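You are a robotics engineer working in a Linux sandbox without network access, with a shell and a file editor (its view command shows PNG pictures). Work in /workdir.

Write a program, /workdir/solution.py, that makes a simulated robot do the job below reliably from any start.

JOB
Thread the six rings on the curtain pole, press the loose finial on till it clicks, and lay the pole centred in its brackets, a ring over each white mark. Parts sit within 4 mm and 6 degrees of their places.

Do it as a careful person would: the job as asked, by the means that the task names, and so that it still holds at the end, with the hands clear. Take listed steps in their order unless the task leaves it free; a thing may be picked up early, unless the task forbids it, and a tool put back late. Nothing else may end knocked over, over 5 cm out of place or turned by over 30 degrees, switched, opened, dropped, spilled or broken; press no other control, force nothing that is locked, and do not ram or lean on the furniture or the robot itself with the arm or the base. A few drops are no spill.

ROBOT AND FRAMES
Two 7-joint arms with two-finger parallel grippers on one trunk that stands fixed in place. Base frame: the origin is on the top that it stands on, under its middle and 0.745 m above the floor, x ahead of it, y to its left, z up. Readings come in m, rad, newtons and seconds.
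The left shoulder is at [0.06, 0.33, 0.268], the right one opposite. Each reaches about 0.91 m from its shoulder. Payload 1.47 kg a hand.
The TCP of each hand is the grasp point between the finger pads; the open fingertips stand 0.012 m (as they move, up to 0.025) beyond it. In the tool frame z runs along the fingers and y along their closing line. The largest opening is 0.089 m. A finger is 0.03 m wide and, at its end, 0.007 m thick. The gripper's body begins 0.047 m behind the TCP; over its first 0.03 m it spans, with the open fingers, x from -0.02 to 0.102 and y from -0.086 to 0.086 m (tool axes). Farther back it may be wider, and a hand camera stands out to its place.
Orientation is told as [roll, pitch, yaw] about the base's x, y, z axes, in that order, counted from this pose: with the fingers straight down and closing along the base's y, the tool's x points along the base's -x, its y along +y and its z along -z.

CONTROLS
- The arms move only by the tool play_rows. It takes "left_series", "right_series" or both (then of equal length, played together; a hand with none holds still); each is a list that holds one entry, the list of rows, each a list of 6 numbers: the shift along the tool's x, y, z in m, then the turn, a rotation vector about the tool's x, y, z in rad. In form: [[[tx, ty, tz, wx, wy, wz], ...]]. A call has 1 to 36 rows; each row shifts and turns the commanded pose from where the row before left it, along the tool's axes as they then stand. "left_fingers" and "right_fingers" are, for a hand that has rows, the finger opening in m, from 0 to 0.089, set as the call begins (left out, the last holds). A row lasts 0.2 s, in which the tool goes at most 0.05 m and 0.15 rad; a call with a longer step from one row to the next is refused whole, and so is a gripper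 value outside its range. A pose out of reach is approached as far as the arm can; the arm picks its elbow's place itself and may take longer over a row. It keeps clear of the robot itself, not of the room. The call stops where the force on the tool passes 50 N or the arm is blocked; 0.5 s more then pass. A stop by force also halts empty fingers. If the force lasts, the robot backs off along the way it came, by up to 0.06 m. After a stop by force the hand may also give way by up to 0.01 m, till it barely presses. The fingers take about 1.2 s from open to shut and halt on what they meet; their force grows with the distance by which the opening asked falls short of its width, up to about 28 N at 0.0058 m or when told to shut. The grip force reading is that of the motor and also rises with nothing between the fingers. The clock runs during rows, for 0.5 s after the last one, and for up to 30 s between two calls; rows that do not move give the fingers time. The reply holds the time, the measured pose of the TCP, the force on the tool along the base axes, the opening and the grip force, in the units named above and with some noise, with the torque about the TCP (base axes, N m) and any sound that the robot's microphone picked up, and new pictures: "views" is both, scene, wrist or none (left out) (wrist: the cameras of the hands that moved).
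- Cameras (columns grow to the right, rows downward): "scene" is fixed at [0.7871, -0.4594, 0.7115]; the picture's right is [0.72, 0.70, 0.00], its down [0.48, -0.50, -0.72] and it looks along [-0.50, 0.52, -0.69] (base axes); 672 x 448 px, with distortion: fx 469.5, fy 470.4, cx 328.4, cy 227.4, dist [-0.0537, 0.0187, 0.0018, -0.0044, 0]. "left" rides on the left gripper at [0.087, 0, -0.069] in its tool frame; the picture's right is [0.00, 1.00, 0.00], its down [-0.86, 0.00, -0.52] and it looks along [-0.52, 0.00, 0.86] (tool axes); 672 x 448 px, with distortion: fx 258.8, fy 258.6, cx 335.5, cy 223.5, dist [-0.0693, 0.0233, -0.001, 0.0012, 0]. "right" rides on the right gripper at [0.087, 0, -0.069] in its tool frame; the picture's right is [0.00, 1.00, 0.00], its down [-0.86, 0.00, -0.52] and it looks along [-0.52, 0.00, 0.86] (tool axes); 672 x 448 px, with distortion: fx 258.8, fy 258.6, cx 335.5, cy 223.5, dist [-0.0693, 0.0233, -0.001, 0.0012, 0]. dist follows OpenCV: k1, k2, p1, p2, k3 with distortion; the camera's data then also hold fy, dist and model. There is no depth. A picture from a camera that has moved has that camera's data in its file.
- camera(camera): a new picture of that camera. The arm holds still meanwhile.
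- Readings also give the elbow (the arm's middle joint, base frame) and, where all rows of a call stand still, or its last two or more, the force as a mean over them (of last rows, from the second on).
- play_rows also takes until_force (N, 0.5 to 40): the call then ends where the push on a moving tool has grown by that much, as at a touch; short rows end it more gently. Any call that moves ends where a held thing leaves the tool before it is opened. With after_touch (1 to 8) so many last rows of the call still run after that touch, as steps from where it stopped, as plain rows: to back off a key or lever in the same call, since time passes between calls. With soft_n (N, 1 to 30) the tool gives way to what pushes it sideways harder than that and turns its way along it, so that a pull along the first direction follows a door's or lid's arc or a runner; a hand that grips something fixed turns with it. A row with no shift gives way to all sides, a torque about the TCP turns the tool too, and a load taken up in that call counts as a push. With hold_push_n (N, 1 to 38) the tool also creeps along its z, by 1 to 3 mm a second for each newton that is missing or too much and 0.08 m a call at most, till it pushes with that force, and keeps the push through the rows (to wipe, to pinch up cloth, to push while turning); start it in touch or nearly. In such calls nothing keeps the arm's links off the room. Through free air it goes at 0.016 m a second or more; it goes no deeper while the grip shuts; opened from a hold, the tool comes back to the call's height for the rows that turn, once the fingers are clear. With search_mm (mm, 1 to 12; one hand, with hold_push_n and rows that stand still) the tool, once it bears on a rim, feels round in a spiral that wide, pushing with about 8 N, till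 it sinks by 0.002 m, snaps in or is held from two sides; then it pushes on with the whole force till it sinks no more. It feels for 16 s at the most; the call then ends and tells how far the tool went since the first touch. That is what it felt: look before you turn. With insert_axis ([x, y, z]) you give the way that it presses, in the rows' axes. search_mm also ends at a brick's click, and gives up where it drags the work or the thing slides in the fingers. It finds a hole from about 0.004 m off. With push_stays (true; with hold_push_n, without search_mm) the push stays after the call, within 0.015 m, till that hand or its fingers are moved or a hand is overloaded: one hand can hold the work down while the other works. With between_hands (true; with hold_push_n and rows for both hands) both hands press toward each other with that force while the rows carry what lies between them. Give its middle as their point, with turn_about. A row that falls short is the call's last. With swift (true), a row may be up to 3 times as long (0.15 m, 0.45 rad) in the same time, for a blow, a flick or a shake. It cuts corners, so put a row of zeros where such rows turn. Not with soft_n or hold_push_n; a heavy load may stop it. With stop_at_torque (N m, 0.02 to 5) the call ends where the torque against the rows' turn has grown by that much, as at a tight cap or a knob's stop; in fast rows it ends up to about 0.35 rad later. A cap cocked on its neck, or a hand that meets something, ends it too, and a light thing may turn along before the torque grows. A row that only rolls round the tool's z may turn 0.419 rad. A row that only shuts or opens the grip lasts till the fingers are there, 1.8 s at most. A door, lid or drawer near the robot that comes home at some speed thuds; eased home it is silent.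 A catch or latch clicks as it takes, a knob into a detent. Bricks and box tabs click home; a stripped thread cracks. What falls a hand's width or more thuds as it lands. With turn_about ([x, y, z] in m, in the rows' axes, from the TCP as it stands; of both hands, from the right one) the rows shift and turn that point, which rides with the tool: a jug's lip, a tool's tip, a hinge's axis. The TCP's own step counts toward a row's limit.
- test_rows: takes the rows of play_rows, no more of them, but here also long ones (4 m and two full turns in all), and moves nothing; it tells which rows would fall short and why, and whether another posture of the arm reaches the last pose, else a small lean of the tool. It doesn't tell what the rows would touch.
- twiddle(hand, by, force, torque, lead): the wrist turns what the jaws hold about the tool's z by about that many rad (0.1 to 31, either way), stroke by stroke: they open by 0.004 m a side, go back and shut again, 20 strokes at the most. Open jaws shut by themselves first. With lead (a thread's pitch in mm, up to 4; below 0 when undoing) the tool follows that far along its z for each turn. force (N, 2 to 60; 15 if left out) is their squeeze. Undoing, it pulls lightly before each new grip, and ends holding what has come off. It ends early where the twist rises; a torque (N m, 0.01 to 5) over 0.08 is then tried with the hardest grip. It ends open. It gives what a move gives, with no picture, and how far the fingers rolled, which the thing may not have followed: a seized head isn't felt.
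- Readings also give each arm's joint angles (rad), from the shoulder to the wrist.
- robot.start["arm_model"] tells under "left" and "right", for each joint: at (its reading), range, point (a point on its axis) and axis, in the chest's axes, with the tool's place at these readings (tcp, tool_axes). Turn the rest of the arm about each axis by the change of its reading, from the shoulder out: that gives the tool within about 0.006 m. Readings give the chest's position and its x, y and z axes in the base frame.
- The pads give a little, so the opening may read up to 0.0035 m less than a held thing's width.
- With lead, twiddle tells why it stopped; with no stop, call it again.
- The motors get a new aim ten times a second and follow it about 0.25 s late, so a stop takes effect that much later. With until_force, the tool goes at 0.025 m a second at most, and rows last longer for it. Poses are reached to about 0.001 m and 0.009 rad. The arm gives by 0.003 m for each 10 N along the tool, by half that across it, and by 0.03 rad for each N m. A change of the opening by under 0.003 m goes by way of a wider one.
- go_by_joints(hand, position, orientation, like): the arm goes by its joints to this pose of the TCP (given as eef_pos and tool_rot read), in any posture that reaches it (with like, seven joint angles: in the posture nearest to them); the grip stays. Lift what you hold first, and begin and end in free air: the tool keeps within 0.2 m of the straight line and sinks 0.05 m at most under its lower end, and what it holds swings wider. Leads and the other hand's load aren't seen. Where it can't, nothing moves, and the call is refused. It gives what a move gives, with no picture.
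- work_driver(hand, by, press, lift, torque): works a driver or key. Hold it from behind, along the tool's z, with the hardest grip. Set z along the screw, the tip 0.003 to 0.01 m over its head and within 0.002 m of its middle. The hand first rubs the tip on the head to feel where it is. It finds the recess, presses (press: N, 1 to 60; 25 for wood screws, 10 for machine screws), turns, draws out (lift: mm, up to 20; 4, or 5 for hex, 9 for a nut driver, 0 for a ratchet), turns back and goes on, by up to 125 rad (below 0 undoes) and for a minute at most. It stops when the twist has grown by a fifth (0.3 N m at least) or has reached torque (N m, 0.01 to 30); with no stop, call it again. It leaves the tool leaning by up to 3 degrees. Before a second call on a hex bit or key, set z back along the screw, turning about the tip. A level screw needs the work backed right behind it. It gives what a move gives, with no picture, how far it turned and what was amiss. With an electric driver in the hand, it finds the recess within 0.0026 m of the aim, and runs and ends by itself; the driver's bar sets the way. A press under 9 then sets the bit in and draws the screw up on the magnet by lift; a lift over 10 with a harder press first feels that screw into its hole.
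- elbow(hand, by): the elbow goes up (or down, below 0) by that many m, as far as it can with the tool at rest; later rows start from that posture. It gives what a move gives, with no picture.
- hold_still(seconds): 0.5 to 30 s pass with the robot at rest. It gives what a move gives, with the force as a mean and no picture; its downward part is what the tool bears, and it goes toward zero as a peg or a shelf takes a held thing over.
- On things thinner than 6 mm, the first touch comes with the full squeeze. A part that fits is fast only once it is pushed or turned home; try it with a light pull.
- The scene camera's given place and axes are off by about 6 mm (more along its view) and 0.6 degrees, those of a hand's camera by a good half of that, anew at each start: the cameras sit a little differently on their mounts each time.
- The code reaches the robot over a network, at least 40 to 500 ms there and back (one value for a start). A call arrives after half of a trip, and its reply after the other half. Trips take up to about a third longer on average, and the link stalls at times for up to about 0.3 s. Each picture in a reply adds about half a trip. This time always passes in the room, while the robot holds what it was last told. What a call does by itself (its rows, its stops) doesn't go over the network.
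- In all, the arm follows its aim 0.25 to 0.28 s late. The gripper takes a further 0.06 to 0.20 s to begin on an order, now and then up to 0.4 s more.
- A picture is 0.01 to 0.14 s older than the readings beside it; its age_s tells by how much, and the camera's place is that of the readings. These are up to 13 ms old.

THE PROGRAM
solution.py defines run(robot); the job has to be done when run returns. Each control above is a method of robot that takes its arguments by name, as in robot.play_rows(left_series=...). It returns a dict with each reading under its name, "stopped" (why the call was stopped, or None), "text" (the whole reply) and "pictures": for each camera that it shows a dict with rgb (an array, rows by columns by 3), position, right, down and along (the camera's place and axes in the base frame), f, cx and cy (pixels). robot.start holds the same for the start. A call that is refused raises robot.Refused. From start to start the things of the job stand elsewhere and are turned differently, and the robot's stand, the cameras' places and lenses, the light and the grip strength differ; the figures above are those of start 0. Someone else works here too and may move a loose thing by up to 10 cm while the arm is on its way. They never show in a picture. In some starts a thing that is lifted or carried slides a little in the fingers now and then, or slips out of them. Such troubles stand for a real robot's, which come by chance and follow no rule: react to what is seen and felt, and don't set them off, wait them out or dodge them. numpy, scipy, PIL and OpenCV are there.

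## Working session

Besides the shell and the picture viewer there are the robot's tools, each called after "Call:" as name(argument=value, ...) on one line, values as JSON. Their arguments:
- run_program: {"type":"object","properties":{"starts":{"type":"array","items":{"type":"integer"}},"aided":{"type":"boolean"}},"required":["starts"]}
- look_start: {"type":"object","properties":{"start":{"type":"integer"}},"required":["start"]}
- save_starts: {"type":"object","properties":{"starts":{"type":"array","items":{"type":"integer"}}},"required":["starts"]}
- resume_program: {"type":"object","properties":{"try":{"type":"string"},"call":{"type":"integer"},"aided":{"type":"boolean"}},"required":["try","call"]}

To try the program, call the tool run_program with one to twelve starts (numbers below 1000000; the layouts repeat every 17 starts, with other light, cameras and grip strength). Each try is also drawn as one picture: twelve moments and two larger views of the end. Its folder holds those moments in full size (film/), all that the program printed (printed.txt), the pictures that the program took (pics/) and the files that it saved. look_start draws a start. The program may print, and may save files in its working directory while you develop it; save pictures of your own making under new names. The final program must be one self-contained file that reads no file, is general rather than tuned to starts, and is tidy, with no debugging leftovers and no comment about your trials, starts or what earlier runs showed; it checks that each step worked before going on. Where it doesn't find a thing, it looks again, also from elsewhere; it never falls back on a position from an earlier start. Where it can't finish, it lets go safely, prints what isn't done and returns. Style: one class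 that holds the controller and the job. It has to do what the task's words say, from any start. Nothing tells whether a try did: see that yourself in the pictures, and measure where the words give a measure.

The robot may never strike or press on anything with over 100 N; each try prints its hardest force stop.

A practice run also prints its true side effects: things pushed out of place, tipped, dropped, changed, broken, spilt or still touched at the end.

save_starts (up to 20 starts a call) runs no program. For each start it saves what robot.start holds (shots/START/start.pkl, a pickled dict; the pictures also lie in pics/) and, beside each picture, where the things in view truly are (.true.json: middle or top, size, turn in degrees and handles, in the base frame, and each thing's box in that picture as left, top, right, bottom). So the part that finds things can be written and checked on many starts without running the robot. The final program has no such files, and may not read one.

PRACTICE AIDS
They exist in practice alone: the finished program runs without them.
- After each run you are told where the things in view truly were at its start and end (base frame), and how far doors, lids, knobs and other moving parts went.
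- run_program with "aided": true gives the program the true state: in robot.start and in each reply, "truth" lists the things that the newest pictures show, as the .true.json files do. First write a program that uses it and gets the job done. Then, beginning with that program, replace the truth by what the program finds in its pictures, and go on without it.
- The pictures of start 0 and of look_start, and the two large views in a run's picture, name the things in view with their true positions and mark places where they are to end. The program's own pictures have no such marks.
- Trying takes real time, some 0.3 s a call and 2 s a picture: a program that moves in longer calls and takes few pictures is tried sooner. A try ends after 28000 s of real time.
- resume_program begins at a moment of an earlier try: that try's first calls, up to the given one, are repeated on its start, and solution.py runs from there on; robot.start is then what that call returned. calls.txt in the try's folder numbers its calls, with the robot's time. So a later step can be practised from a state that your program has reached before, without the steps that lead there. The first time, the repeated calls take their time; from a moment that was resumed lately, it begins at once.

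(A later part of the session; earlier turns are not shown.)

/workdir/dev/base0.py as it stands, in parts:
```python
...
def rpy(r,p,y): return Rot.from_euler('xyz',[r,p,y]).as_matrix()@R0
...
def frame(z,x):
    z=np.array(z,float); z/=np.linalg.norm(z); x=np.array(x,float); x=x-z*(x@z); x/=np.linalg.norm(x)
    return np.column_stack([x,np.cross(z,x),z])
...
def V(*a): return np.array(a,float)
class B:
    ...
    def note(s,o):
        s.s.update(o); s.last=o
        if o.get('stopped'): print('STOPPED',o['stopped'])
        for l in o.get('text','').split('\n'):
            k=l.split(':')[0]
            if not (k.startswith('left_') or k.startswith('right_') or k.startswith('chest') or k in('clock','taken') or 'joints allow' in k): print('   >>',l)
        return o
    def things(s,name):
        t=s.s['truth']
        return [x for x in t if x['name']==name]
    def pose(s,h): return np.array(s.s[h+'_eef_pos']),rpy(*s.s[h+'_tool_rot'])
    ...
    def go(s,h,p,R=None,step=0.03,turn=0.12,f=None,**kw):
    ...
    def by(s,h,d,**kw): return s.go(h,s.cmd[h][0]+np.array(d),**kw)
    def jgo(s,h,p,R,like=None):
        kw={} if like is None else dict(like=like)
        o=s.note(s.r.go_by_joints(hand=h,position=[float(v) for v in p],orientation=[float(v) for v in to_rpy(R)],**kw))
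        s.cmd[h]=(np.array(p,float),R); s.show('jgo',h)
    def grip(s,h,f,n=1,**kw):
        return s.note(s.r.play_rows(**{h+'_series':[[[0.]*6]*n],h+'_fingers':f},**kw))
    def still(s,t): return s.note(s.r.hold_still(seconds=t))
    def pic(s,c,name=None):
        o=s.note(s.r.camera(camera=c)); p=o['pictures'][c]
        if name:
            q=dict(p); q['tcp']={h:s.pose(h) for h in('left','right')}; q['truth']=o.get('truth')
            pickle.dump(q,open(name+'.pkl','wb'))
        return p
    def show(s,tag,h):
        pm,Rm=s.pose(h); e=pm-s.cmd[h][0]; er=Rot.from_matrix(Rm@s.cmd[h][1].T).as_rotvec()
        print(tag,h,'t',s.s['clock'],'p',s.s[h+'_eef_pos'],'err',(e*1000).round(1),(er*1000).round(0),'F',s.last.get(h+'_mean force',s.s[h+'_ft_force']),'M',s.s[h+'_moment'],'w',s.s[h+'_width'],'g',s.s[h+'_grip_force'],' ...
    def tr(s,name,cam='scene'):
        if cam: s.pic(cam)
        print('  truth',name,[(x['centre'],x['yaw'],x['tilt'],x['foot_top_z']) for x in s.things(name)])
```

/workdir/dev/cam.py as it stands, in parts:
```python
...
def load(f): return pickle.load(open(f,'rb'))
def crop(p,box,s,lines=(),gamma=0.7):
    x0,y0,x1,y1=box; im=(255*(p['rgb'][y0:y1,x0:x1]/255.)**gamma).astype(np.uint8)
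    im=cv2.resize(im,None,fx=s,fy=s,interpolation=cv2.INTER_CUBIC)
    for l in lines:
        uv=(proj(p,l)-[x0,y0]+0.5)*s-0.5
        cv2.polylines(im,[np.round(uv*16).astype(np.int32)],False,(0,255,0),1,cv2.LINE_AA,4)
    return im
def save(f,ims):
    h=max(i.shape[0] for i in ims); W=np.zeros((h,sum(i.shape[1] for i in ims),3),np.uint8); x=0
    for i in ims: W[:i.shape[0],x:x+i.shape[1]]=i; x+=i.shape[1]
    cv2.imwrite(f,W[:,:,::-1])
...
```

View /workdir/tmp/a.png

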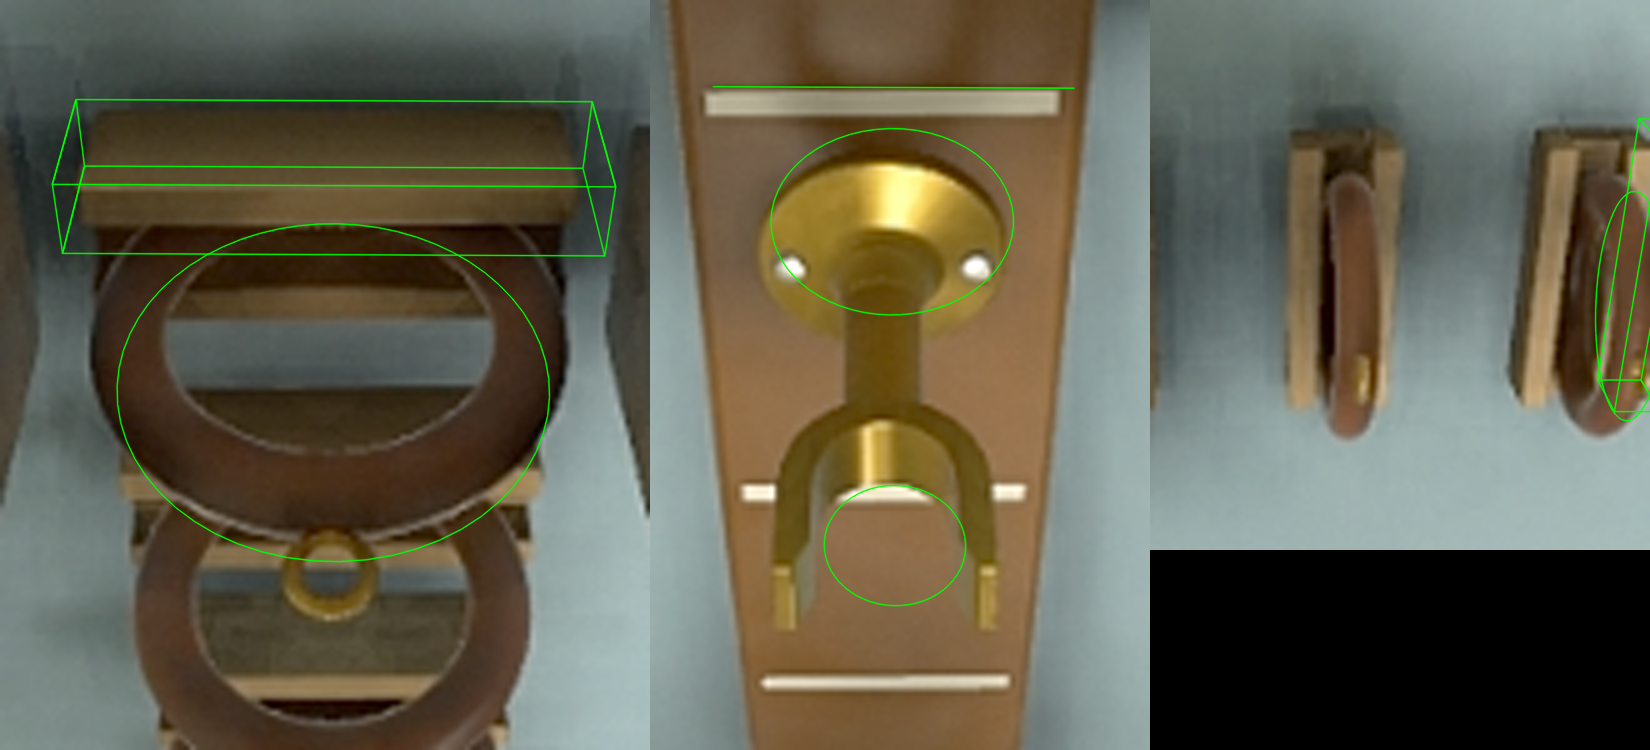

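```bash
cd /workdir; cat > dev/e2.py <<'EOF'
def run(robot):
    b=B(robot)
    bat=np.array(b.things('curtain batten')[0]['centre']); bx,by=bat[:2]
    px=bx+0.136
    b.jgo(Rr,[px,by-0.1,0.2],rpy(0,0,90*D))
    b.jgo(L,[bx+0.155,by+0.33,0.2],rpy(0,0,180*D))
    b.go(Rr,[px,by-0.09,0.1],f=0.04)
    b.go(Rr,[px,by-0.09,0.045])
    b.grip(Rr,0.0); b.show('grip',Rr)
    b.go(Rr,[px,by-0.09,0.108],step=0.01); b.still(3); b.show('lift',Rr); b.tr('curtain pole')
    for k,yy in enumerate([0.0,0.09]):
        x=bx+0.155-0.042*k
        b.go(L,[x,by+0.33,0.1],rpy(0,0,180*D),f=0.06)
        b.go(L,[x,by+0.33,0.049]); b.show('at ring',L)
        b.grip(L,0.0); b.show('ring',L); b.pic(L,'ring_grip%d'%k)
        b.go(L,[x,by+0.33,0.12]); b.pic(L,'ring_held%d'%k); b.tr('curtain ring',None); b.show('ring',L)
        z=0.1+0.0185
        b.go(L,[px,by+0.26,z],rpy(0,0,270*D)); b.pic(L,'ring_front%d'%k); b.tr('curtain pole')
        b.go(L,[px,by+0.22,z],step=0.01); b.pic(L,'ring_near%d'%k)
        b.go(L,[px,by+0.17,z],step=0.01); b.show('on',L); b.pic(L,'ring_on%d'%k)
        b.go(L,[px,by+0.06+yy,z],step=0.01); b.show('on',L)
        b.by(L,[0,0,-0.005],step=0.002)
        if k==1:
            c=b.cmd[L][0]-V(0,0,0.0185); Rk=Rot.from_rotvec([0,-50*D,0]).as_matrix()
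            for i in range(5):
                Rk=Rot.from_rotvec([0,-10*D,0]).as_matrix()
                b.go(L,c+Rk@(b.cmd[L][0]-c),Rk@b.cmd[L][1])
        b.grip(L,0.06); b.tr('curtain ring')
        b.go(L,b.cmd[L][0]-0.04*b.cmd[L][1][:,2]); b.pic(L,'ring_hang%d'%k)
        for i in range(3):
            b.still(10); b.tr('curtain ring',L)
        b.go(L,[px,by+0.2,0.2],rpy(0,0,270*D))
    b.tr('curtain pole')
EOF
cat dev/base0.py dev/e2.py > solution.py
```

```text
(no output)
```

Call:
run_program(starts=[7], aided=true)

```text
start 7: the program ran to its end; ended at 131 s after 66 calls; force stops 0; side effects: cp ring1 on the floor; cp ring2 on the floor; picture: runs/005_start7/film.png
truly, at the start (base frame, m): curtain pole middle [0.481, -0.109, 0.037], turned 180.0 degrees; curtain ring middle [0.5, 0.24, 0.034], turned 0.0 degrees; curtain ring middle [0.458, 0.24, 0.034], turned 0.0 degrees; curtain ring middle [0.416, 0.24, 0.034], turned 0.0 degrees; curtain ring middle [0.374, 0.24, 0.034], turned 0.0 degrees; curtain ring middle [0.332, 0.24, 0.034], turned 0.0 degrees; curtain ring middle [0.29, 0.24, 0.034], turned 0.0 degrees; loose finial middle [0.392, -0.375, 0.037], turned -173.0 degrees; curtain batten middle [0.345, -0.09, 0.049], turned 90.0 degrees; blue work board middle [0.395, -0.09, 0.018], turned 90.0 degrees
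truly, at the end (base frame, m): curtain pole middle [0.479, -0.109, 0.037], turned -180.0 degrees; curtain ring middle [0.941, 0.058, -0.719], turned 89.0 degrees; curtain ring middle [0.416, 0.24, 0.034], turned 0.0 degrees; curtain ring middle [0.374, 0.24, 0.034], turned 0.0 degrees; curtain ring middle [0.332, 0.24, 0.034], turned 0.0 degrees; curtain ring middle [0.29, 0.24, 0.034], turned 0.0 degrees; loose finial middle [0.392, -0.375, 0.037], turned -173.0 degrees; blue work board middle [0.395, -0.09, 0.018], turned 90.0 degrees; curtain batten middle [0.345, -0.09, 0.049], turned 90.0 degrees
.2399, 0.0499] err [-1.9 -0.1  0.9] [-2.  3. -4.] F [-0.1, -0.02, -0.02] M [-0.05, -0.02, 0.03] w 0.0432 g 27.2 q [ 0.27  0.13 -0.04  2.48  0.02  0.54  0.21]
  truth curtain ring [([0.85, -0.03, -0.725], 92.0, 43, [-0.759, -0.692]), ([0.459, 0.241, 0.105], 0.0, 179, [0.08, 0.131]), ([0.416, 0.24, 0.034], 0.0, 180, [0.009, 0.06]), ([0.374, 0.24, 0.034], 0.0, 180, [0.009, 0.06]), ([0.332, 0.24, 0.034], 0.0, 180, [0.009, 0.06]), ([0.29, 0.24, 0.034], 0.0, 180, [0.009, 0.06])]
ring left t 78.0 p [0.4572, 0.2407, 0.1206] err [-0.8  0.7  0.6] [-2.  3. -4.] F [0.1, 0.0, 0.2] M [-0.01, -0.01, 0.0] w 0.0432 g 27.1 q [ 0.26 -0.04 -0.04  2.42  0.    0.76  0.22]
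  truth curtain pole [([0.479, -0.109, 0.037], -180.0, 90, [0.017, 0.057])]
on left t 85.0 p [0.4802, 0.0791, 0.1186] err [-0.8 -0.9  0.1] [ 0.  2. -0.] F [-0.7, 0.0, -1.2] M [0.0, -0.04, 0.02] w 0.0432 g 27.3 q [ 0.45  0.21  0.09  2.12 -0.02  0.82  2.12]
on left t 86.3 p [0.4803, 0.0591, 0.1196] err [-0.7 -0.9  1.1] [ 0.  0. -0.] F [0.6, -0.6, 0.3] M [0.0, -0.01, 0.0] w 0.0432 g 27.5 q [ 0.48  0.24  0.1   2.08 -0.03  0.83  2.17]
   >> heard: thud
  truth curtain ring [([0.85, -0.03, -0.725], 92.0, 43, [-0.759, -0.692]), ([0.732, 0.059, -0.629], 91.0, 3, [-0.655, -0.603]), ([0.416, 0.24, 0.034], 0.0, 180, [0.009, 0.06]), ([0.374, 0.24, 0.034], 0.0, 180, [0.009, 0.06]), ([0.332, 0.24, 0.034], 0.0, 180, [0.009, 0.06]), ([0.29, 0.24, 0.034], 0.0, 180, [0.009, 0.06])]
   >> heard: thud
  truth curtain ring [([0.85, -0.03, -0.725], 92.0, 43, [-0.759, -0.692]), ([0.941, 0.058, -0.719], 89.0, 160, [-0.75, -0.688]), ([0.416, 0.24, 0.034], 0.0, 180, [0.009, 0.06]), ([0.374, 0.24, 0.034], 0.0, 180, [0.009, 0.06]), ([0.332, 0.24, 0.034], 0.0, 180, [0.009, 0.06]), ([0.29, 0.24, 0.034], 0.0, 180, [0.009, 0.06])]
  truth curtain ring [([0.85, -0.03, -0.725], 92.0, 43, [-0.759, -0.692]), ([0.941, 0.058, -0.719], 89.0, 160, [-0.75, -0.688]), ([0.416, 0.24, 0.034], 0.0, 180, [0.009, 0.06]), ([0.374, 0.24, 0.034], 0.0, 180, [0.009, 0.06]), ([0.332, 0.24, 0.034], 0.0, 180, [0.009, 0.06]), ([0.29, 0.24, 0.034], 0.0, 180, [0.009, 0.06])]
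  truth curtain ring [([0.85, -0.03, -0.725], 92.0, 43, [-0.759, -0.692]), ([0.941, 0.058, -0.719], 89.0, 160, [-0.75, -0.688]), ([0.416, 0.24, 0.034], 0.0, 180, [0.009, 0.06]), ([0.374, 0.24, 0.034], 0.0, 180, [0.009, 0.06]), ([0.332, 0.24, 0.034], 0.0, 180, [0.009, 0.06]), ([0.29, 0.24, 0.034], 0.0, 180, [0.009, 0.06])]
  truth curtain pole [([0.479, -0.109, 0.037], -180.0, 90, [0.017, 0.057])]
```

```bash
cd /workdir; head -14 runs/005_start7/printed.txt | cut -c1-260
```

```text
jgo right t 4.8 p [0.4807, -0.1905, 0.1999] err [-0.3 -0.5 -0.1] [-2. -0.  0.] F [0.0, 0.5, 1.1] M [-0.01, 0.04, 0.0] w 0.089 g 0.1 q [-1.46 -1.19  1.27  2.09  1.09  1.63  1.09]
jgo left t 8.3 p [0.5, 0.24, 0.1997] err [ 0.  -0.  -0.3] [ 2. -0. -6.] F [-0.2, -0.1, -0.1] M [-0.01, -0.03, 0.01] w 0.0886 g 0.1 q [ 0.18 -0.04  0.02  2.17  0.    1.01  0.2 ]
grip right t 12.0 p [0.4803, -0.1798, 0.0444] err [-0.7  0.2 -0.6] [-2. -0.  1.] F [0.35, -0.29, 0.26] M [-0.02, 0.0, -0.02] w 0.0155 g 27.5 q [-1.46 -1.33  1.6   2.22  1.4   1.4   1.05]
STOPPED stopped in row 7 (right hand): the held thing left the tool; the commanded pose is now the measured one
   >> stopped in row 7 (right hand): the held thing left the tool; the commanded pose is now the measured one
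lift right t 17.6 p [0.4802, -0.1793, 0.0966] err [-0.2  0.2 -0.3] [0. 0. 0.] F [0.09, -0.01, 0.09] M [0.01, 0.0, -0.01] w 0.0 g 22.4 q [-1.44 -1.28  1.48  2.19  1.28  1.47  1.08]
  truth curtain pole [([0.479, -0.109, 0.037], -180.0, 90, [0.017, 0.057])]
at ring left t 20.0 p [0.5005, 0.24, 0.0498] err [ 0.5 -0.   0.8] [ 0.  0. -2.] F [0.5, 0.3, 0.2] M [-0.02, 0.02, 0.02] w 0.0601 g 0.1 q [ 0.18  0.24  0.02  2.32 -0.01  0.58  0.21]
ring left t 21.9 p [0.4997, 0.2398, 0.0497] err [-0.3 -0.2  0.7] [ 0.  2. -2.] F [0.0, -0.02, 0.01] M [0.0, -0.04, -0.01] w 0.0432 g 27.3 q [ 0.18  0.24  0.02  2.32 -0.01  0.58  0.21]
  truth curtain ring [([0.5, 0.242, 0.105], 0.0, 179, [0.079, 0.13]), ([0.458, 0.24, 0.034], 0.0, 180, [0.009, 0.06]), ([0.416, 0.24, 0.034], 0.0, 180, [0.009, 0.06]), ([0.374, 0.24, 0.034], 0.0, 180, [0.009, 0.06]), ([0.332, 0.24, 0.034], 0.0, 180, [0.009, 0.
ring left t 23.2 p [0.4994, 0.2424, 0.1193] err [-0.6  2.4 -0.7] [ 0.  2. -2.] F [-0.4, -1.1, -0.1] M [0.04, 0.02, 0.0] w 0.0432 g 27.5 q [ 0.17  0.08  0.02  2.28 -0.    0.78  0.2 ]
  truth curtain pole [([0.479, -0.109, 0.037], -180.0, 90, [0.017, 0.057])]
on left t 30.1 p [0.4808, 0.0793, 0.1188] err [-0.2 -0.7  0.3] [ 2. -0. -7.] F [-0.2, 0.2, 0.9] M [-0.03, 0.0, 0.05] w 0.0432 g 27.0 q [ 0.44  0.21  0.1   2.12 -0.03  0.82  2.12]
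on left t 33.2 p [0.4799, -0.0318, 0.1182] err [-1.1 -1.8 -0.3] [2. 0. 2.] F [-0.3, 0.6, 0.3] M [-0.02, -0.01, 0.03] w 0.0432 g 27.2 q [ 0.58  0.4   0.14  1.84 -0.07  0.9   2.33]
```

```bash
cd /workdir; cat > dev/e3.py <<'EOF'
def run(robot):
    b=B(robot)
    bat=np.array(b.things('curtain batten')[0]['centre']); bx,by=bat[:2]
    px=bx+0.136
    b.jgo(Rr,[px,by-0.1,0.2],rpy(0,0,90*D))
    for gy,gz in [(-0.09,0.045),(-0.09,0.045),(-0.17,0.040),(0.0,0.040)]:
        b.go(Rr,[px,by+gy,0.1],f=0.04)
        b.go(Rr,[px,by+gy,gz])
        b.grip(Rr,0.0)
        o=b.go(Rr,[px,by+gy,gz+0.063],step=0.01)
        if o['stopped']:
            b.show('lost',Rr); b.tr('curtain pole'); continue
        b.still(3); b.tr('curtain pole')
        b.still(10); print(gy,gz,b.s['right_moment'],b.s['right_width']); b.tr('curtain pole')
        b.go(Rr,[px,by+gy,gz],step=0.01); b.grip(Rr,0.04)
        b.go(Rr,[px,by+gy,0.1])
EOF
cat dev/base0.py dev/e3.py > solution.py
```

```text
(no output)
```

Call:
run_program(starts=[7,3], aided=true)

```text
start 7: the program ran to its end; ended at 84 s after 39 calls; force stops 0; side effects: none; picture: runs/006_start7/film.png
truly, at the start (base frame, m): curtain pole middle [0.481, -0.109, 0.037], turned 180.0 degrees; curtain ring middle [0.5, 0.24, 0.034], turned 0.0 degrees; curtain ring middle [0.458, 0.24, 0.034], turned 0.0 degrees; curtain ring middle [0.416, 0.24, 0.034], turned 0.0 degrees; curtain ring middle [0.374, 0.24, 0.034], turned 0.0 degrees; curtain ring middle [0.332, 0.24, 0.034], turned 0.0 degrees; curtain ring middle [0.29, 0.24, 0.034], turned 0.0 degrees; loose finial middle [0.392, -0.375, 0.037], turned -173.0 degrees; curtain batten middle [0.345, -0.09, 0.049], turned 90.0 degrees; blue work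 board middle [0.395, -0.09, 0.018], turned 90.0 degrees
truly, at the end (base frame, m): curtain pole middle [0.481, -0.112, 0.037], turned 180.0 degrees; curtain ring middle [0.5, 0.24, 0.034], turned 0.0 degrees; curtain ring middle [0.458, 0.24, 0.034], turned 0.0 degrees; curtain ring middle [0.416, 0.24, 0.034], turned 0.0 degrees; curtain ring middle [0.374, 0.24, 0.034], turned 0.0 degrees; curtain ring middle [0.332, 0.24, 0.034], turned 0.0 degrees; curtain ring middle [0.29, 0.24, 0.034], turned 0.0 degrees; loose finial middle [0.392, -0.375, 0.037], turned -173.0 degrees; blue work board middle [0.395, -0.09, 0.018], turned 90.0 degrees; curtain batten middle [0.345, -0.09, 0.049], turned 90.0 degrees
jgo right t 4.8 p [0.4811, -0.1904, 0.1998] err [ 0.1 -0.4 -0.2] [-2.  0. -2.] F [0.0, 0.5, 1.1] M [-0.01, 0.04, 0.0] w 0.089 g 0.1 q [-1.46 -1.19  1.27  2.09  1.09  1.63  1.09]
  truth curtain pole [([0.48, -0.109, 0.099], -179.0, 90, [0.079, 0.119])]
-0.09 0.045 [-0.04, 0.02, 0.01] 0.0152
  truth curtain pole [([0.48, -0.109, 0.099], -179.0, 90, [0.079, 0.119])]
  truth curtain pole [([0.481, -0.109, 0.1], -179.0, 90, [0.08, 0.12])]
-0.09 0.045 [-0.09, -0.01, 0.01] 0.0151
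  truth curtain pole [([0.481, -0.109, 0.1], -179.0, 90, [0.08, 0.12])]
STOPPED stopped in row 7 (right hand): the held thing left the tool; the commanded pose is now the measured one
   >> stopped in row 7 (right hand): the held thing left the tool; the commanded pose is now the measured one
lost right t 59.3 p [0.481, -0.2599, 0.1036] err [0. 0. 0.] [0. 0. 0.] F [-0.7, -0.3, -0.2] M [-0.01, 0.03, -0.01] w 0.0 g 22.6 q [-1.56 -1.25  1.46  2.26  1.25  1.45  0.89]
  truth curtain pole [([0.48, -0.11, 0.037], 180.0, 90, [0.017, 0.057])]
  truth curtain pole [([0.483, -0.11, 0.101], 179.0, 90, [0.08, 0.121])]
0.0 0.04 [0.07, 0.03, 0.0] 0.0148
  truth curtain pole [([0.483, -0.11, 0.101], 179.0, 90, [0.08, 0.121])]

start 3: the program ran to its end; ended at 112 s after 45 calls; force stops 0; side effects: none; picture: runs/006_start3/film.png
truly, at the start (base frame, m): curtain pole middle [0.481, -0.159, 0.037], turned 180.0 degrees; curtain ring middle [0.5, 0.19, 0.034], turned 0.0 degrees; curtain ring middle [0.458, 0.19, 0.034], turned 0.0 degrees; curtain ring middle [0.416, 0.19, 0.034], turned 0.0 degrees; curtain ring middle [0.374, 0.19, 0.034], turned 0.0 degrees; curtain ring middle [0.332, 0.19, 0.034], turned 0.0 degrees; curtain ring middle [0.29, 0.19, 0.034], turned 0.0 degrees; loose finial middle [0.284, -0.431, 0.037], turned -26.0 degrees; curtain batten middle [0.345, -0.14, 0.049], turned 90.0 degrees; blue work board middle [0.395, -0.14, 0.018], turned 90.0 degrees
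truly, at the end (base frame, m): curtain pole middle [0.48, -0.16, 0.037], turned -180.0 degrees; curtain ring middle [0.5, 0.19, 0.034], turned 0.0 degrees; curtain ring middle [0.458, 0.19, 0.034], turned 0.0 degrees; curtain ring middle [0.416, 0.19, 0.034], turned 0.0 degrees; curtain ring middle [0.374, 0.19, 0.034], turned 0.0 degrees; curtain ring middle [0.332, 0.19, 0.034], turned 0.0 degrees; curtain ring middle [0.29, 0.19, 0.034], turned 0.0 degrees; loose finial middle [0.284, -0.431, 0.037], turned -26.0 degrees; blue work board middle [0.395, -0.14, 0.018], turned 90.0 degrees; curtain batten middle [0.345, -0.14, 0.049], turned 90.0 degrees
jgo right t 4.8 p [0.4808, -0.2399, 0.1998] err [-0.2  0.1 -0.2] [-2. -2.  0.] F [-0.9, 0.1, 0.1] M [0.0, 0.0, -0.05] w 0.0886 g 0.1 q [-1.42 -0.92  1.31  2.16  0.89  1.4   1.1 ]
  truth curtain pole [([0.481, -0.158, 0.1], -179.0, 90, [0.08, 0.12])]
-0.09 0.045 [-0.07, 0.01, 0.01] 0.0152
  truth curtain pole [([0.481, -0.158, 0.1], -179.0, 90, [0.08, 0.12])]
  truth curtain pole [([0.481, -0.16, 0.1], -179.0, 90, [0.08, 0.12])]
-0.09 0.045 [-0.07, -0.01, 0.0] 0.0153
  truth curtain pole [([0.481, -0.16, 0.1], -179.0, 90, [0.08, 0.12])]
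  truth curtain pole [([0.481, -0.161, 0.101], -180.0, 90, [0.081, 0.121])]
-0.17 0.04 [-0.18, 0.0, 0.03] 0.0153
  truth curtain pole [([0.481, -0.161, 0.101], -180.0, 90, [0.08, 0.121])]
  truth curtain pole [([0.481, -0.16, 0.101], 180.0, 90, [0.08, 0.122])]
0.0 0.04 [0.1, -0.01, 0.0] 0.015
  truth curtain pole [([0.481, -0.16, 0.101], 179.0, 90, [0.08, 0.122])]
```

```bash
cd /workdir; cat > dev/e4.py <<'EOF'
def Rz(a): return Rot.from_rotvec([0,0,a]).as_matrix()
def run(robot):
    b=B(robot)
    bat=np.array(b.things('curtain batten')[0]['centre']); bx,by=bat[:2]
    fin=np.array(b.things('loose finial')[0]['centre'])
    px=bx+0.136
    b.jgo(Rr,[0.35,-0.42,0.25],rpy(0,0,180*D))
    G=rpy(0,30*D,90*D); print(G.round(2))
    G=frame([0,-0.5,-0.866],[0,-1,0])
    g=V(px,by-0.07,0.037); off=0.008
    b.jgo(L,g+[0,0.05,0.17],G)
    b.go(L,g-0.06*G[:,2],f=0.04)
    b.go(L,g-off*G[:,2]); b.grip(L,0.0); b.show('grip',L)
    o=b.by(L,[0,0,0.08],step=0.015)
    if o['stopped']: return
    b.pic(L,'held'); b.tr('curtain pole')
    G2=Rz(90*D)@G
    y=by+0.33; z=0.033
    b.go(L,V(bx+0.17+0.28,y,0.12)-off*G2[:,2],G2); b.show('turned',L)
    b.go(L,V(bx+0.17+0.28,y,z)-off*G2[:,2],G2,step=0.015); b.show('low',L); b.tr('curtain pole')
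    for i in range(5):
        o=b.by(L,[-0.052,0,0],step=0.005,until_force=3); b.show('spear',L)
        if o['stopped']: b.tr('curtain ring'); return
    b.tr('curtain ring'); b.pic(L,'speared')
    b.by(L,[0,0,0.04],step=0.005); b.tr('curtain ring')
    b.by(L,[0,0,0.07],step=0.015)
    G3=Rz(180*D)@G
    b.go(L,V(bx+0.07,by+0.28,0.15)-off*G3[:,2],G3,step=0.02,turn=0.08); b.show('turned',L); b.tr('curtain ring'); b.tr('curtain pole',None)
    b.still(20); b.tr('curtain ring')
    b.go(Rr,fin+[0,0,0.1],f=0.06); b.go(Rr,fin+[0,0,0.021]); b.grip(Rr,0); b.show('fin',Rr)
    b.by(Rr,[0,0,0.15]); b.pic(Rr,'fin_held')
    H=frame([0,1,0],[0,0,1])
    b.jgo(Rr,[bx+0.07,by-0.1,0.2],H)
    b.go(Rr,[bx+0.07,by-0.07,0.15]); b.pic(Rr,'fin_front'); b.tr('loose finial',None); b.tr('curtain pole',None);b.pic('scene')
EOF
cat dev/base0.py dev/e4.py > solution.py
```

```text
(no output)
```

Call:
run_program(starts=[3], aided=true)

```text
start 3: the program ran to its end; ended at 22 s after 13 calls; force stops 0; side effects: cp pole is still touched; picture: runs/007_start3/film.png
truly, at the start (base frame, m): curtain pole middle [0.481, -0.159, 0.037], turned 180.0 degrees; curtain ring middle [0.5, 0.19, 0.034], turned 0.0 degrees; curtain ring middle [0.458, 0.19, 0.034], turned 0.0 degrees; curtain ring middle [0.416, 0.19, 0.034], turned 0.0 degrees; curtain ring middle [0.374, 0.19, 0.034], turned 0.0 degrees; curtain ring middle [0.332, 0.19, 0.034], turned 0.0 degrees; curtain ring middle [0.29, 0.19, 0.034], turned 0.0 degrees; loose finial middle [0.284, -0.431, 0.037], turned -26.0 degrees; curtain batten middle [0.345, -0.14, 0.049], turned 90.0 degrees; blue work board middle [0.395, -0.14, 0.018], turned 90.0 degrees
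truly, at the end (base frame, m): curtain pole middle [0.738, 0.189, 0.027], turned -77.0 degrees; curtain ring middle [0.499, 0.19, 0.034], turned 0.0 degrees; curtain ring middle [0.457, 0.19, 0.034], turned 0.0 degrees; curtain ring middle [0.415, 0.19, 0.034], turned 0.0 degrees; curtain ring middle [0.373, 0.19, 0.034], turned 0.0 degrees; curtain ring middle [0.331, 0.19, 0.034], turned 0.0 degrees; curtain ring middle [0.289, 0.19, 0.034], turned 0.0 degrees; loose finial middle [0.284, -0.431, 0.037], turned -26.0 degrees; curtain batten middle [0.344, -0.14, 0.049], turned 90.0 degrees; blue work board middle [0.394, -0.14, 0.018], turned 90.0 degrees
jgo right t 3.0 p [0.3498, -0.4204, 0.2499] err [-0.2 -0.4 -0.1] [ 2. -0. -2.] F [-0.8, 0.0, 0.0] M [0.01, 0.01, -0.05] w 0.0886 g 0.1 q [-0.82 -0.66  0.42  2.5   0.27  1.26 -0.56]
[[-0.   -1.   -0.  ]
 [-0.87  0.   -0.5 ]
 [ 0.5   0.   -0.87]]
jgo left t 5.6 p [0.481, -0.1606, 0.2066] err [ 0.  -0.6 -0.4] [ 2.  2. -1.] F [0.0, 0.4, -0.1] M [-0.02, 0.02, 0.0] w 0.0889 g 0.0 q [ 1.02  0.4  -0.29  1.73  0.72  0.78 -1.26]
grip left t 10.4 p [0.4803, -0.2069, 0.0439] err [-0.7 -0.9 -0. ] [-2.  0. -4.] F [-0.02, -0.15, 0.13] M [0.12, 0.0, -0.01] w 0.0155 g 24.3 q [ 0.97  0.76 -0.15  1.62  0.94  0.53 -1.46]
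  truth curtain pole [([0.48, -0.158, 0.117], 179.0, 90, [0.097, 0.137])]
turned left t 17.7 p [0.7903, 0.1898, 0.1262] err [-0.7 -0.2 -0.7] [ 0.  2. -4.] F [0.9, -0.7, -0.5] M [-0.02, -0.02, 0.02] w 0.0155 g 25.2 q [ 0.78  0.93 -0.78  1.42  0.83  0.56 -0.24]
low left t 19.6 p [0.7906, 0.1896, 0.0396] err [-0.4 -0.4 -0.3] [ 0.  4. -4.] F [-0.1, 0.2, -1.7] M [-0.01, 0.15, 0.02] w 0.0155 g 25.0 q [ 0.72  1.07 -0.68  1.4   0.94  0.44 -0.3 ]
  truth curtain pole [([0.742, 0.189, 0.027], -78.0, 92, [-0.003, 0.056])]
STOPPED stopped in row 3 (left hand): the force on the tool changed by as much as was asked; the commanded pose now lies on the row's line, as far along as the tool got
   >> stopped in row 3 (left hand): the force on the tool changed by as much as was asked; the commanded pose now lies on the row's line, as far along as the tool got
spear left t 21.4 p [0.7857, 0.1887, 0.0413] err [0. 0. 0.] [0. 0. 0.] F [-0.2, 0.2, -1.6] M [0.01, -0.03, -0.01] w 0.0155 g 24.8 q [ 0.73  1.05 -0.68  1.42  0.94  0.42 -0.31]
  truth curtain ring [([0.499, 0.19, 0.034], 0.0, 180, [0.009, 0.06]), ([0.457, 0.19, 0.034], 0.0, 180, [0.009, 0.06]), ([0.415, 0.19, 0.034], 0.0, 180, [0.009, 0.06]), ([0.373, 0.19, 0.034], 0.0, 180, [0.009, 0.06]), ([0.331, 0.19, 0.034], 0.0, 180, [0.009, 0.06]), ([0.289, 0.19, 0.034], 0.0, 180, [0.009, 0.06])]
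```

View /workdir/runs/007_start3/film.png

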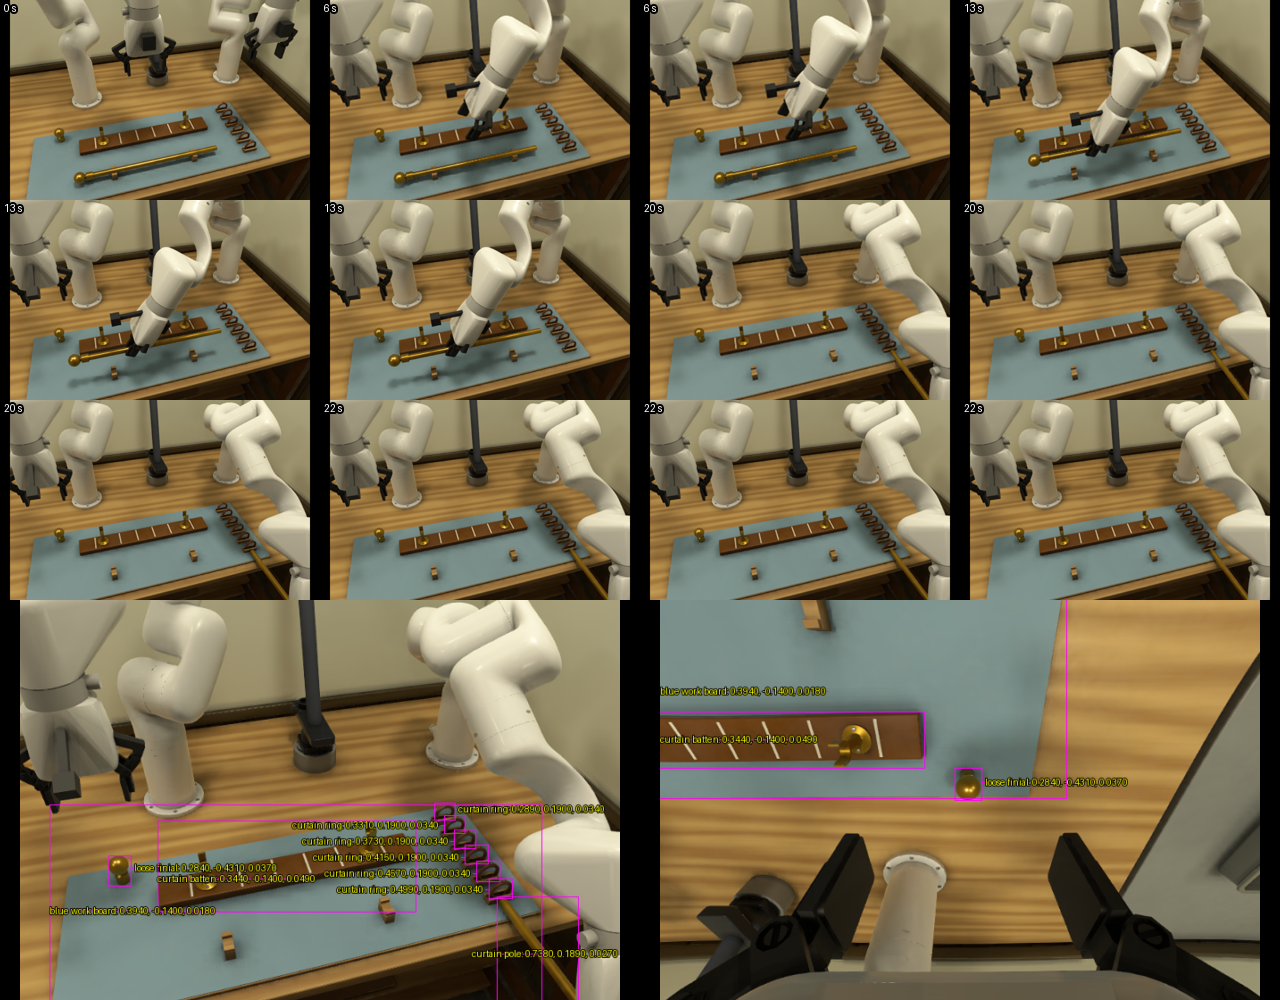

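```bash
cd /workdir; python3 - <<'EOF'
s=open('dev/base0.py').read()
s=s.replace("if o.get('stopped'): print('STOPPED',o['stopped'])\n","pass\n")
s=s.replace("print('   >>',l)","print('   >>',l[:110])")
s=s.replace("[(x['centre'],x['yaw'],x['tilt'],x['foot_top_z']) for x in s.things(name)]","' | '.join('%s %d %d'%(' '.join('%d'%round(v*1000) for v in x['centre']),x['yaw'],x['tilt']) for x in s.things(name))")
s=s.replace(",'q',np.round(s.s[h+'_joint angles'],2))",")")
open('dev/base0.py','w').write(s)
EOF
cat dev/base0.py dev/e4.py > solution.py
```

```text
(no output)
```

Call:
run_program(starts=[12], aided=true)

```text
start 12: the program ran to its end; ended at 79 s after 34 calls; force stops 0; side effects: cp pole is still touched; cp finial is still touched; picture: runs/008_start12/film.png
truly, at the start (base frame, m): curtain pole middle [0.481, -0.109, 0.037], turned 180.0 degrees; curtain ring middle [0.5, 0.24, 0.034], turned 0.0 degrees; curtain ring middle [0.458, 0.24, 0.034], turned 0.0 degrees; curtain ring middle [0.416, 0.24, 0.034], turned 0.0 degrees; curtain ring middle [0.374, 0.24, 0.034], turned 0.0 degrees; curtain ring middle [0.332, 0.24, 0.034], turned 0.0 degrees; curtain ring middle [0.29, 0.24, 0.034], turned 0.0 degrees; loose finial middle [0.353, -0.439, 0.037], turned -96.0 degrees; curtain batten middle [0.345, -0.09, 0.049], turned 90.0 degrees; blue work board middle [0.395, -0.09, 0.018], turned 90.0 degrees
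truly, at the end (base frame, m): curtain pole middle [0.414, 0.138, 0.151], turned 1.0 degrees; curtain ring middle [0.413, 0.155, 0.148], turned 90.0 degrees; curtain ring middle [0.413, 0.113, 0.148], turned 90.0 degrees; curtain ring middle [0.413, 0.071, 0.147], turned 90.0 degrees; curtain ring middle [0.413, 0.029, 0.147], turned 90.0 degrees; curtain ring middle [0.413, -0.013, 0.147], turned 90.0 degrees; curtain ring middle [0.412, -0.054, 0.147], turned 89.0 degrees; loose finial middle [0.415, -0.138, 0.149], turned -1.0 degrees; curtain batten middle [0.345, -0.09, 0.049], turned 90.0 degrees; blue work board middle [0.395, -0.09, 0.018], turned 90.0 degrees
0.1] [-0.  2. -2.] F [0.6, 0.0, -1.0] M [0.03, 0.01, -0.01] w 0.0891 g 0.0
grip left t 11.8 p [0.4808, -0.1561, 0.0435] err [-0.2 -0.1 -0.4] [-1.  2. -1.] F [0.12, 0.05, 0.1] M [0.15, 0.0, -0.01] w 0.0155 g 28.3
  truth curtain pole 481 -110 117 180 90
turned left t 18.7 p [0.7916, 0.2395, 0.1268] err [ 0.6 -0.5 -0.1] [ 3. -5.  2.] F [0.5, 0.0, -1.2] M [-0.02, -0.05, 0.01] w 0.0155 g 28.0
low left t 20.6 p [0.7924, 0.24, 0.0398] err [ 1.4 -0.  -0.1] [ 2. -1.  1.] F [0.3, 1.2, -1.4] M [0.0, -0.02, 0.0] w 0.0155 g 27.6
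  truth curtain pole 745 240 33 -91 90
spear left t 23.9 p [0.7395, 0.2402, 0.0404] err [0.5 0.2 0.5] [-0. -0. -1.] F [0.4, -0.4, -1.1] M [-0.01, 0.0, 0.01] w 0.0155 g 28.5
spear left t 26.9 p [0.6864, 0.2399, 0.0396] err [-0.6 -0.1 -0.3] [ 0. -1.  0.] F [1.5, 0.6, -1.7] M [0.02, -0.04, 0.02] w 0.0155 g 28.0
spear left t 29.8 p [0.6347, 0.2387, 0.0401] err [-0.3 -1.3  0.2] [ 0. -0.  0.] F [-0.2, -0.8, -1.5] M [0.0, -0.02, 0.0] w 0.0155 g 27.8
spear left t 32.8 p [0.5831, 0.24, 0.0409] err [ 0.1 -0.   1. ] [ 0. -0.  0.] F [0.0, -0.2, -2.1] M [0.0, -0.04, -0.03] w 0.0155 g 27.4
spear left t 35.7 p [0.5297, 0.2403, 0.0408] err [-1.3  0.3  0.9] [-0. -0. -0.] F [0.1, 0.2, -1.8] M [0.0, -0.05, -0.03] w 0.0155 g 28.0
  truth curtain ring 500 240 34 0 180 | 458 240 34 0 180 | 416 240 34 0 180 | 374 240 34 0 180 | 332 240 34 0 180 | 290 240 34 0 180
  truth curtain ring 500 240 71 0 179 | 458 240 71 0 179 | 416 240 71 0 179 | 374 240 71 0 179 | 332 240 71 0 179 | 290 240 71 0 179
turned left t 45.5 p [0.4141, 0.1845, 0.1582] err [-0.9 -1.5  1.3] [ 3.  2. -0.] F [0.2, -0.6, -2.3] M [0.03, -0.01, -0.01] w 0.0155 g 27.6
  truth curtain ring 413 155 148 90 178 | 413 113 148 90 178 | 413 71 148 90 178 | 413 29 148 90 178 | 413 -13 148 90 178 | 412 -55 148 89 172
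  truth curtain pole 414 137 151 0 90
  truth curtain ring 413 155 148 90 178 | 413 113 148 90 178 | 413 71 147 90 178 | 413 29 147 90 178 | 413 -13 147 90 178 | 412 -55 147 89 172
fin right t 71.4 p [0.3539, -0.4387, 0.0585] err [0.9 0.3 0.5] [-2. -0.  2.] F [-0.15, -0.09, 0.03] M [0.0, -0.01, 0.01] w 0.0337 g 27.7
solution.py:104: UserWarning: Gimbal lock detected. Setting third angle to zero since it is not possible to uniquely determine all angles.
  b.jgo(Rr,[bx+0.07,by-0.1,0.2],H)
jgo right t 77.3 p [0.4154, -0.1901, 0.2003] err [ 0.4 -0.1  0.3] [ 0.  0. -2.] F [-0.4, -0.2, -0.7] M [-0.03, 0.04, 0.0] w 0.0334 g 28.0
  truth loose finial 415 -138 149 -1 90
  truth curtain pole 414 138 151 1 90
```

```bash
cd /workdir; python3 -c "
import sys; sys.path.insert(0,'dev')
from cam import *
d='runs/008_start12/'
a=[load(d+n+'.pkl') for n in ('held','speared','fin_held','fin_front')]
W=np.vstack([np.hstack([a[0]['rgb'],a[1]['rgb']]),np.hstack([crop(a[3],(280,150,392,299),3,gamma=0.8)[:447].repeat(1,0).tolist()+[[[0,0,0]]*336],np.zeros((448,336,3)),a[3]['rgb']])]).astype(np.uint8)
save('tmp/a.png',[W])
"; tail -3 runs/008_start12/calls.txt
```

```text
32 78.4 s play_rows
33 78.7 s camera
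34 79.0 s camera
```

View /workdir/tmp/a.png

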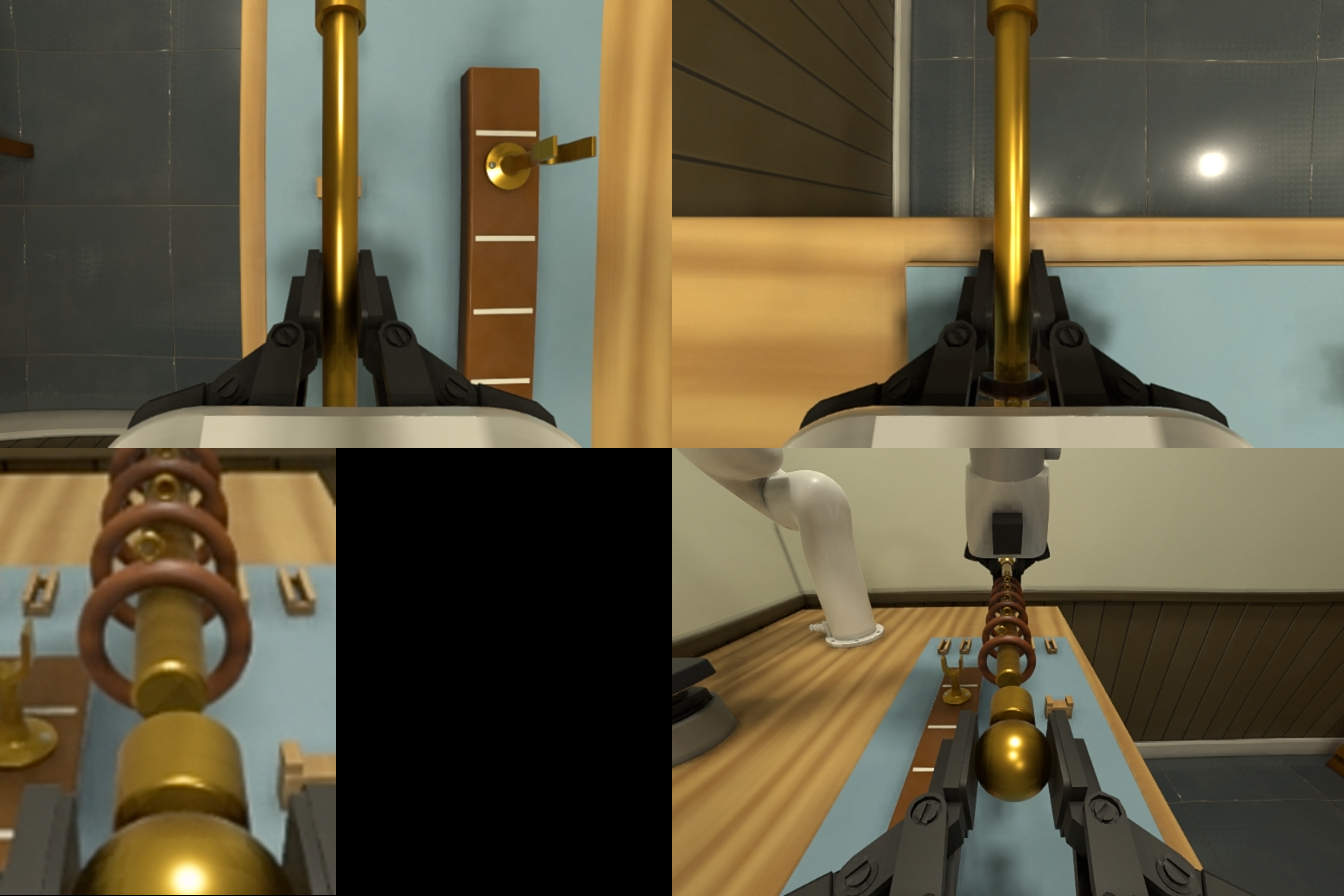

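```bash
cd /workdir; cat > dev/e5.py <<'EOF'
def run(robot):
    b=B(robot)
    H=frame([0,1,0],[0,0,1])
    p0=b.pose(Rr)[0]; b.cmd[Rr]=(V(0.415,-0.16,0.15),H); print(p0)
    for dx,dz in [(-0.007,0.001),(-0.005,0.001),(-0.004,0.001),(-0.003,0.001),(-0.002,0.001),(-0.001,0.001),(0.0,0.001),(0.002,0.001),(-0.0025,0.004),(-0.0025,0.0025),(-0.0025,-0.0005),(-0.0025,-0.002)]:
        b.go(Rr,V(0.415+dx,-0.145,0.15+dz),H,step=0.01)
        o=b.go(Rr,V(0.415+dx,-0.131,0.15+dz),H,step=0.001,until_force=2)
        print(dx,dz,'p',b.s['right_eef_pos'],bool(o['stopped']),'FR',b.s['right_ft_force'],'ML',b.s['left_moment'])
        b.go(Rr,V(0.415+dx,-0.145,0.15+dz),H,step=0.005)
    b.pic(Rr); b.tr('loose finial',None); b.tr('curtain pole',None)
EOF
sed -i "s/        for l in o.get('text','').split('\\\\n'):/        for l in [l for l in o.get('text','').split('\\\\n') if 'as much as was asked' not in l]:/" dev/base0.py; cat dev/base0.py dev/e5.py > solution.py
```

```text
(no output)
```

Call:
resume_program(try="008_start12", call=34, aided=true)

```text
start 12: the program ran to its end; ended at 145 s after 37 calls; force stops 0; side effects: cp pole is still touched; cp finial is still touched; picture: runs/009_start12/film.png
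truly, at the start (base frame, m): curtain pole middle [0.481, -0.109, 0.037], turned 180.0 degrees; curtain ring middle [0.5, 0.24, 0.034], turned 0.0 degrees; curtain ring middle [0.458, 0.24, 0.034], turned 0.0 degrees; curtain ring middle [0.416, 0.24, 0.034], turned 0.0 degrees; curtain ring middle [0.374, 0.24, 0.034], turned 0.0 degrees; curtain ring middle [0.332, 0.24, 0.034], turned 0.0 degrees; curtain ring middle [0.29, 0.24, 0.034], turned 0.0 degrees; loose finial middle [0.353, -0.439, 0.037], turned -96.0 degrees; curtain batten middle [0.345, -0.09, 0.049], turned 90.0 degrees; blue work board middle [0.395, -0.09, 0.018], turned 90.0 degrees
truly, at the end (base frame, m): curtain pole middle [0.413, 0.145, 0.15], turned 1.0 degrees; curtain ring middle [0.413, 0.162, 0.147], turned 90.0 degrees; curtain ring middle [0.413, 0.12, 0.146], turned 90.0 degrees; curtain ring middle [0.412, 0.078, 0.146], turned 90.0 degrees; curtain ring middle [0.412, 0.036, 0.146], turned 90.0 degrees; curtain ring middle [0.412, -0.006, 0.146], turned 90.0 degrees; curtain ring middle [0.411, -0.047, 0.146], turned 89.0 degrees; loose finial middle [0.413, -0.123, 0.147], turned 0.0 degrees; curtain batten middle [0.345, -0.09, 0.049], turned 90.0 degrees; blue work board middle [0.395, -0.09, 0.018], turned 90.0 degrees
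[ 0.4147 -0.1594  0.1504]
-0.007 0.001 p [0.4088, -0.1397, 0.1511] True FR [0.7, -0.4, -0.1] ML [0.09, 0.01, 0.02]
-0.005 0.001 p [0.4097, -0.139, 0.1508] True FR [-0.2, -0.8, -0.5] ML [0.02, 0.01, 0.02]
-0.004 0.001 p [0.4113, -0.1382, 0.1514] True FR [0.0, 0.6, -1.4] ML [0.06, 0.0, 0.05]
-0.003 0.001 p [0.4117, -0.1369, 0.1508] True FR [1.0, 0.8, -0.2] ML [0.06, -0.01, -0.04]
-0.002 0.001 p [0.4127, -0.1325, 0.1511] False FR [0.1, -0.3, -0.5] ML [0.09, -0.02, 0.0]
-0.001 0.001 p [0.4131, -0.1319, 0.1514] False FR [0.3, 0.0, 0.2] ML [0.07, 0.01, 0.04]
0.0 0.001 p [0.4148, -0.1317, 0.1506] False FR [-0.1, -0.3, 0.2] ML [0.09, -0.02, 0.17]
0.002 0.001 p [0.4167, -0.1363, 0.1509] True FR [0.2, 0.4, -0.1] ML [0.05, 0.02, 0.01]
-0.0025 0.004 p [0.4121, -0.1348, 0.1545] True FR [-0.7, -0.2, -0.1] ML [0.07, -0.01, -0.03]
-0.0025 0.0025 p [0.4121, -0.1312, 0.1516] False FR [-0.4, -0.9, -0.6] ML [0.07, 0.02, -0.03]
-0.0025 -0.0005 p [0.412, -0.1317, 0.1493] False FR [0.4, -0.8, -0.3] ML [0.18, 0.01, -0.03]
-0.0025 -0.002 p [0.4124, -0.1339, 0.1469] True FR [0.6, 0.3, 0.6] ML [0.07, -0.04, -0.01]
  truth loose finial 413 -123 147 0 90
  truth curtain pole 413 145 150 1 90
```

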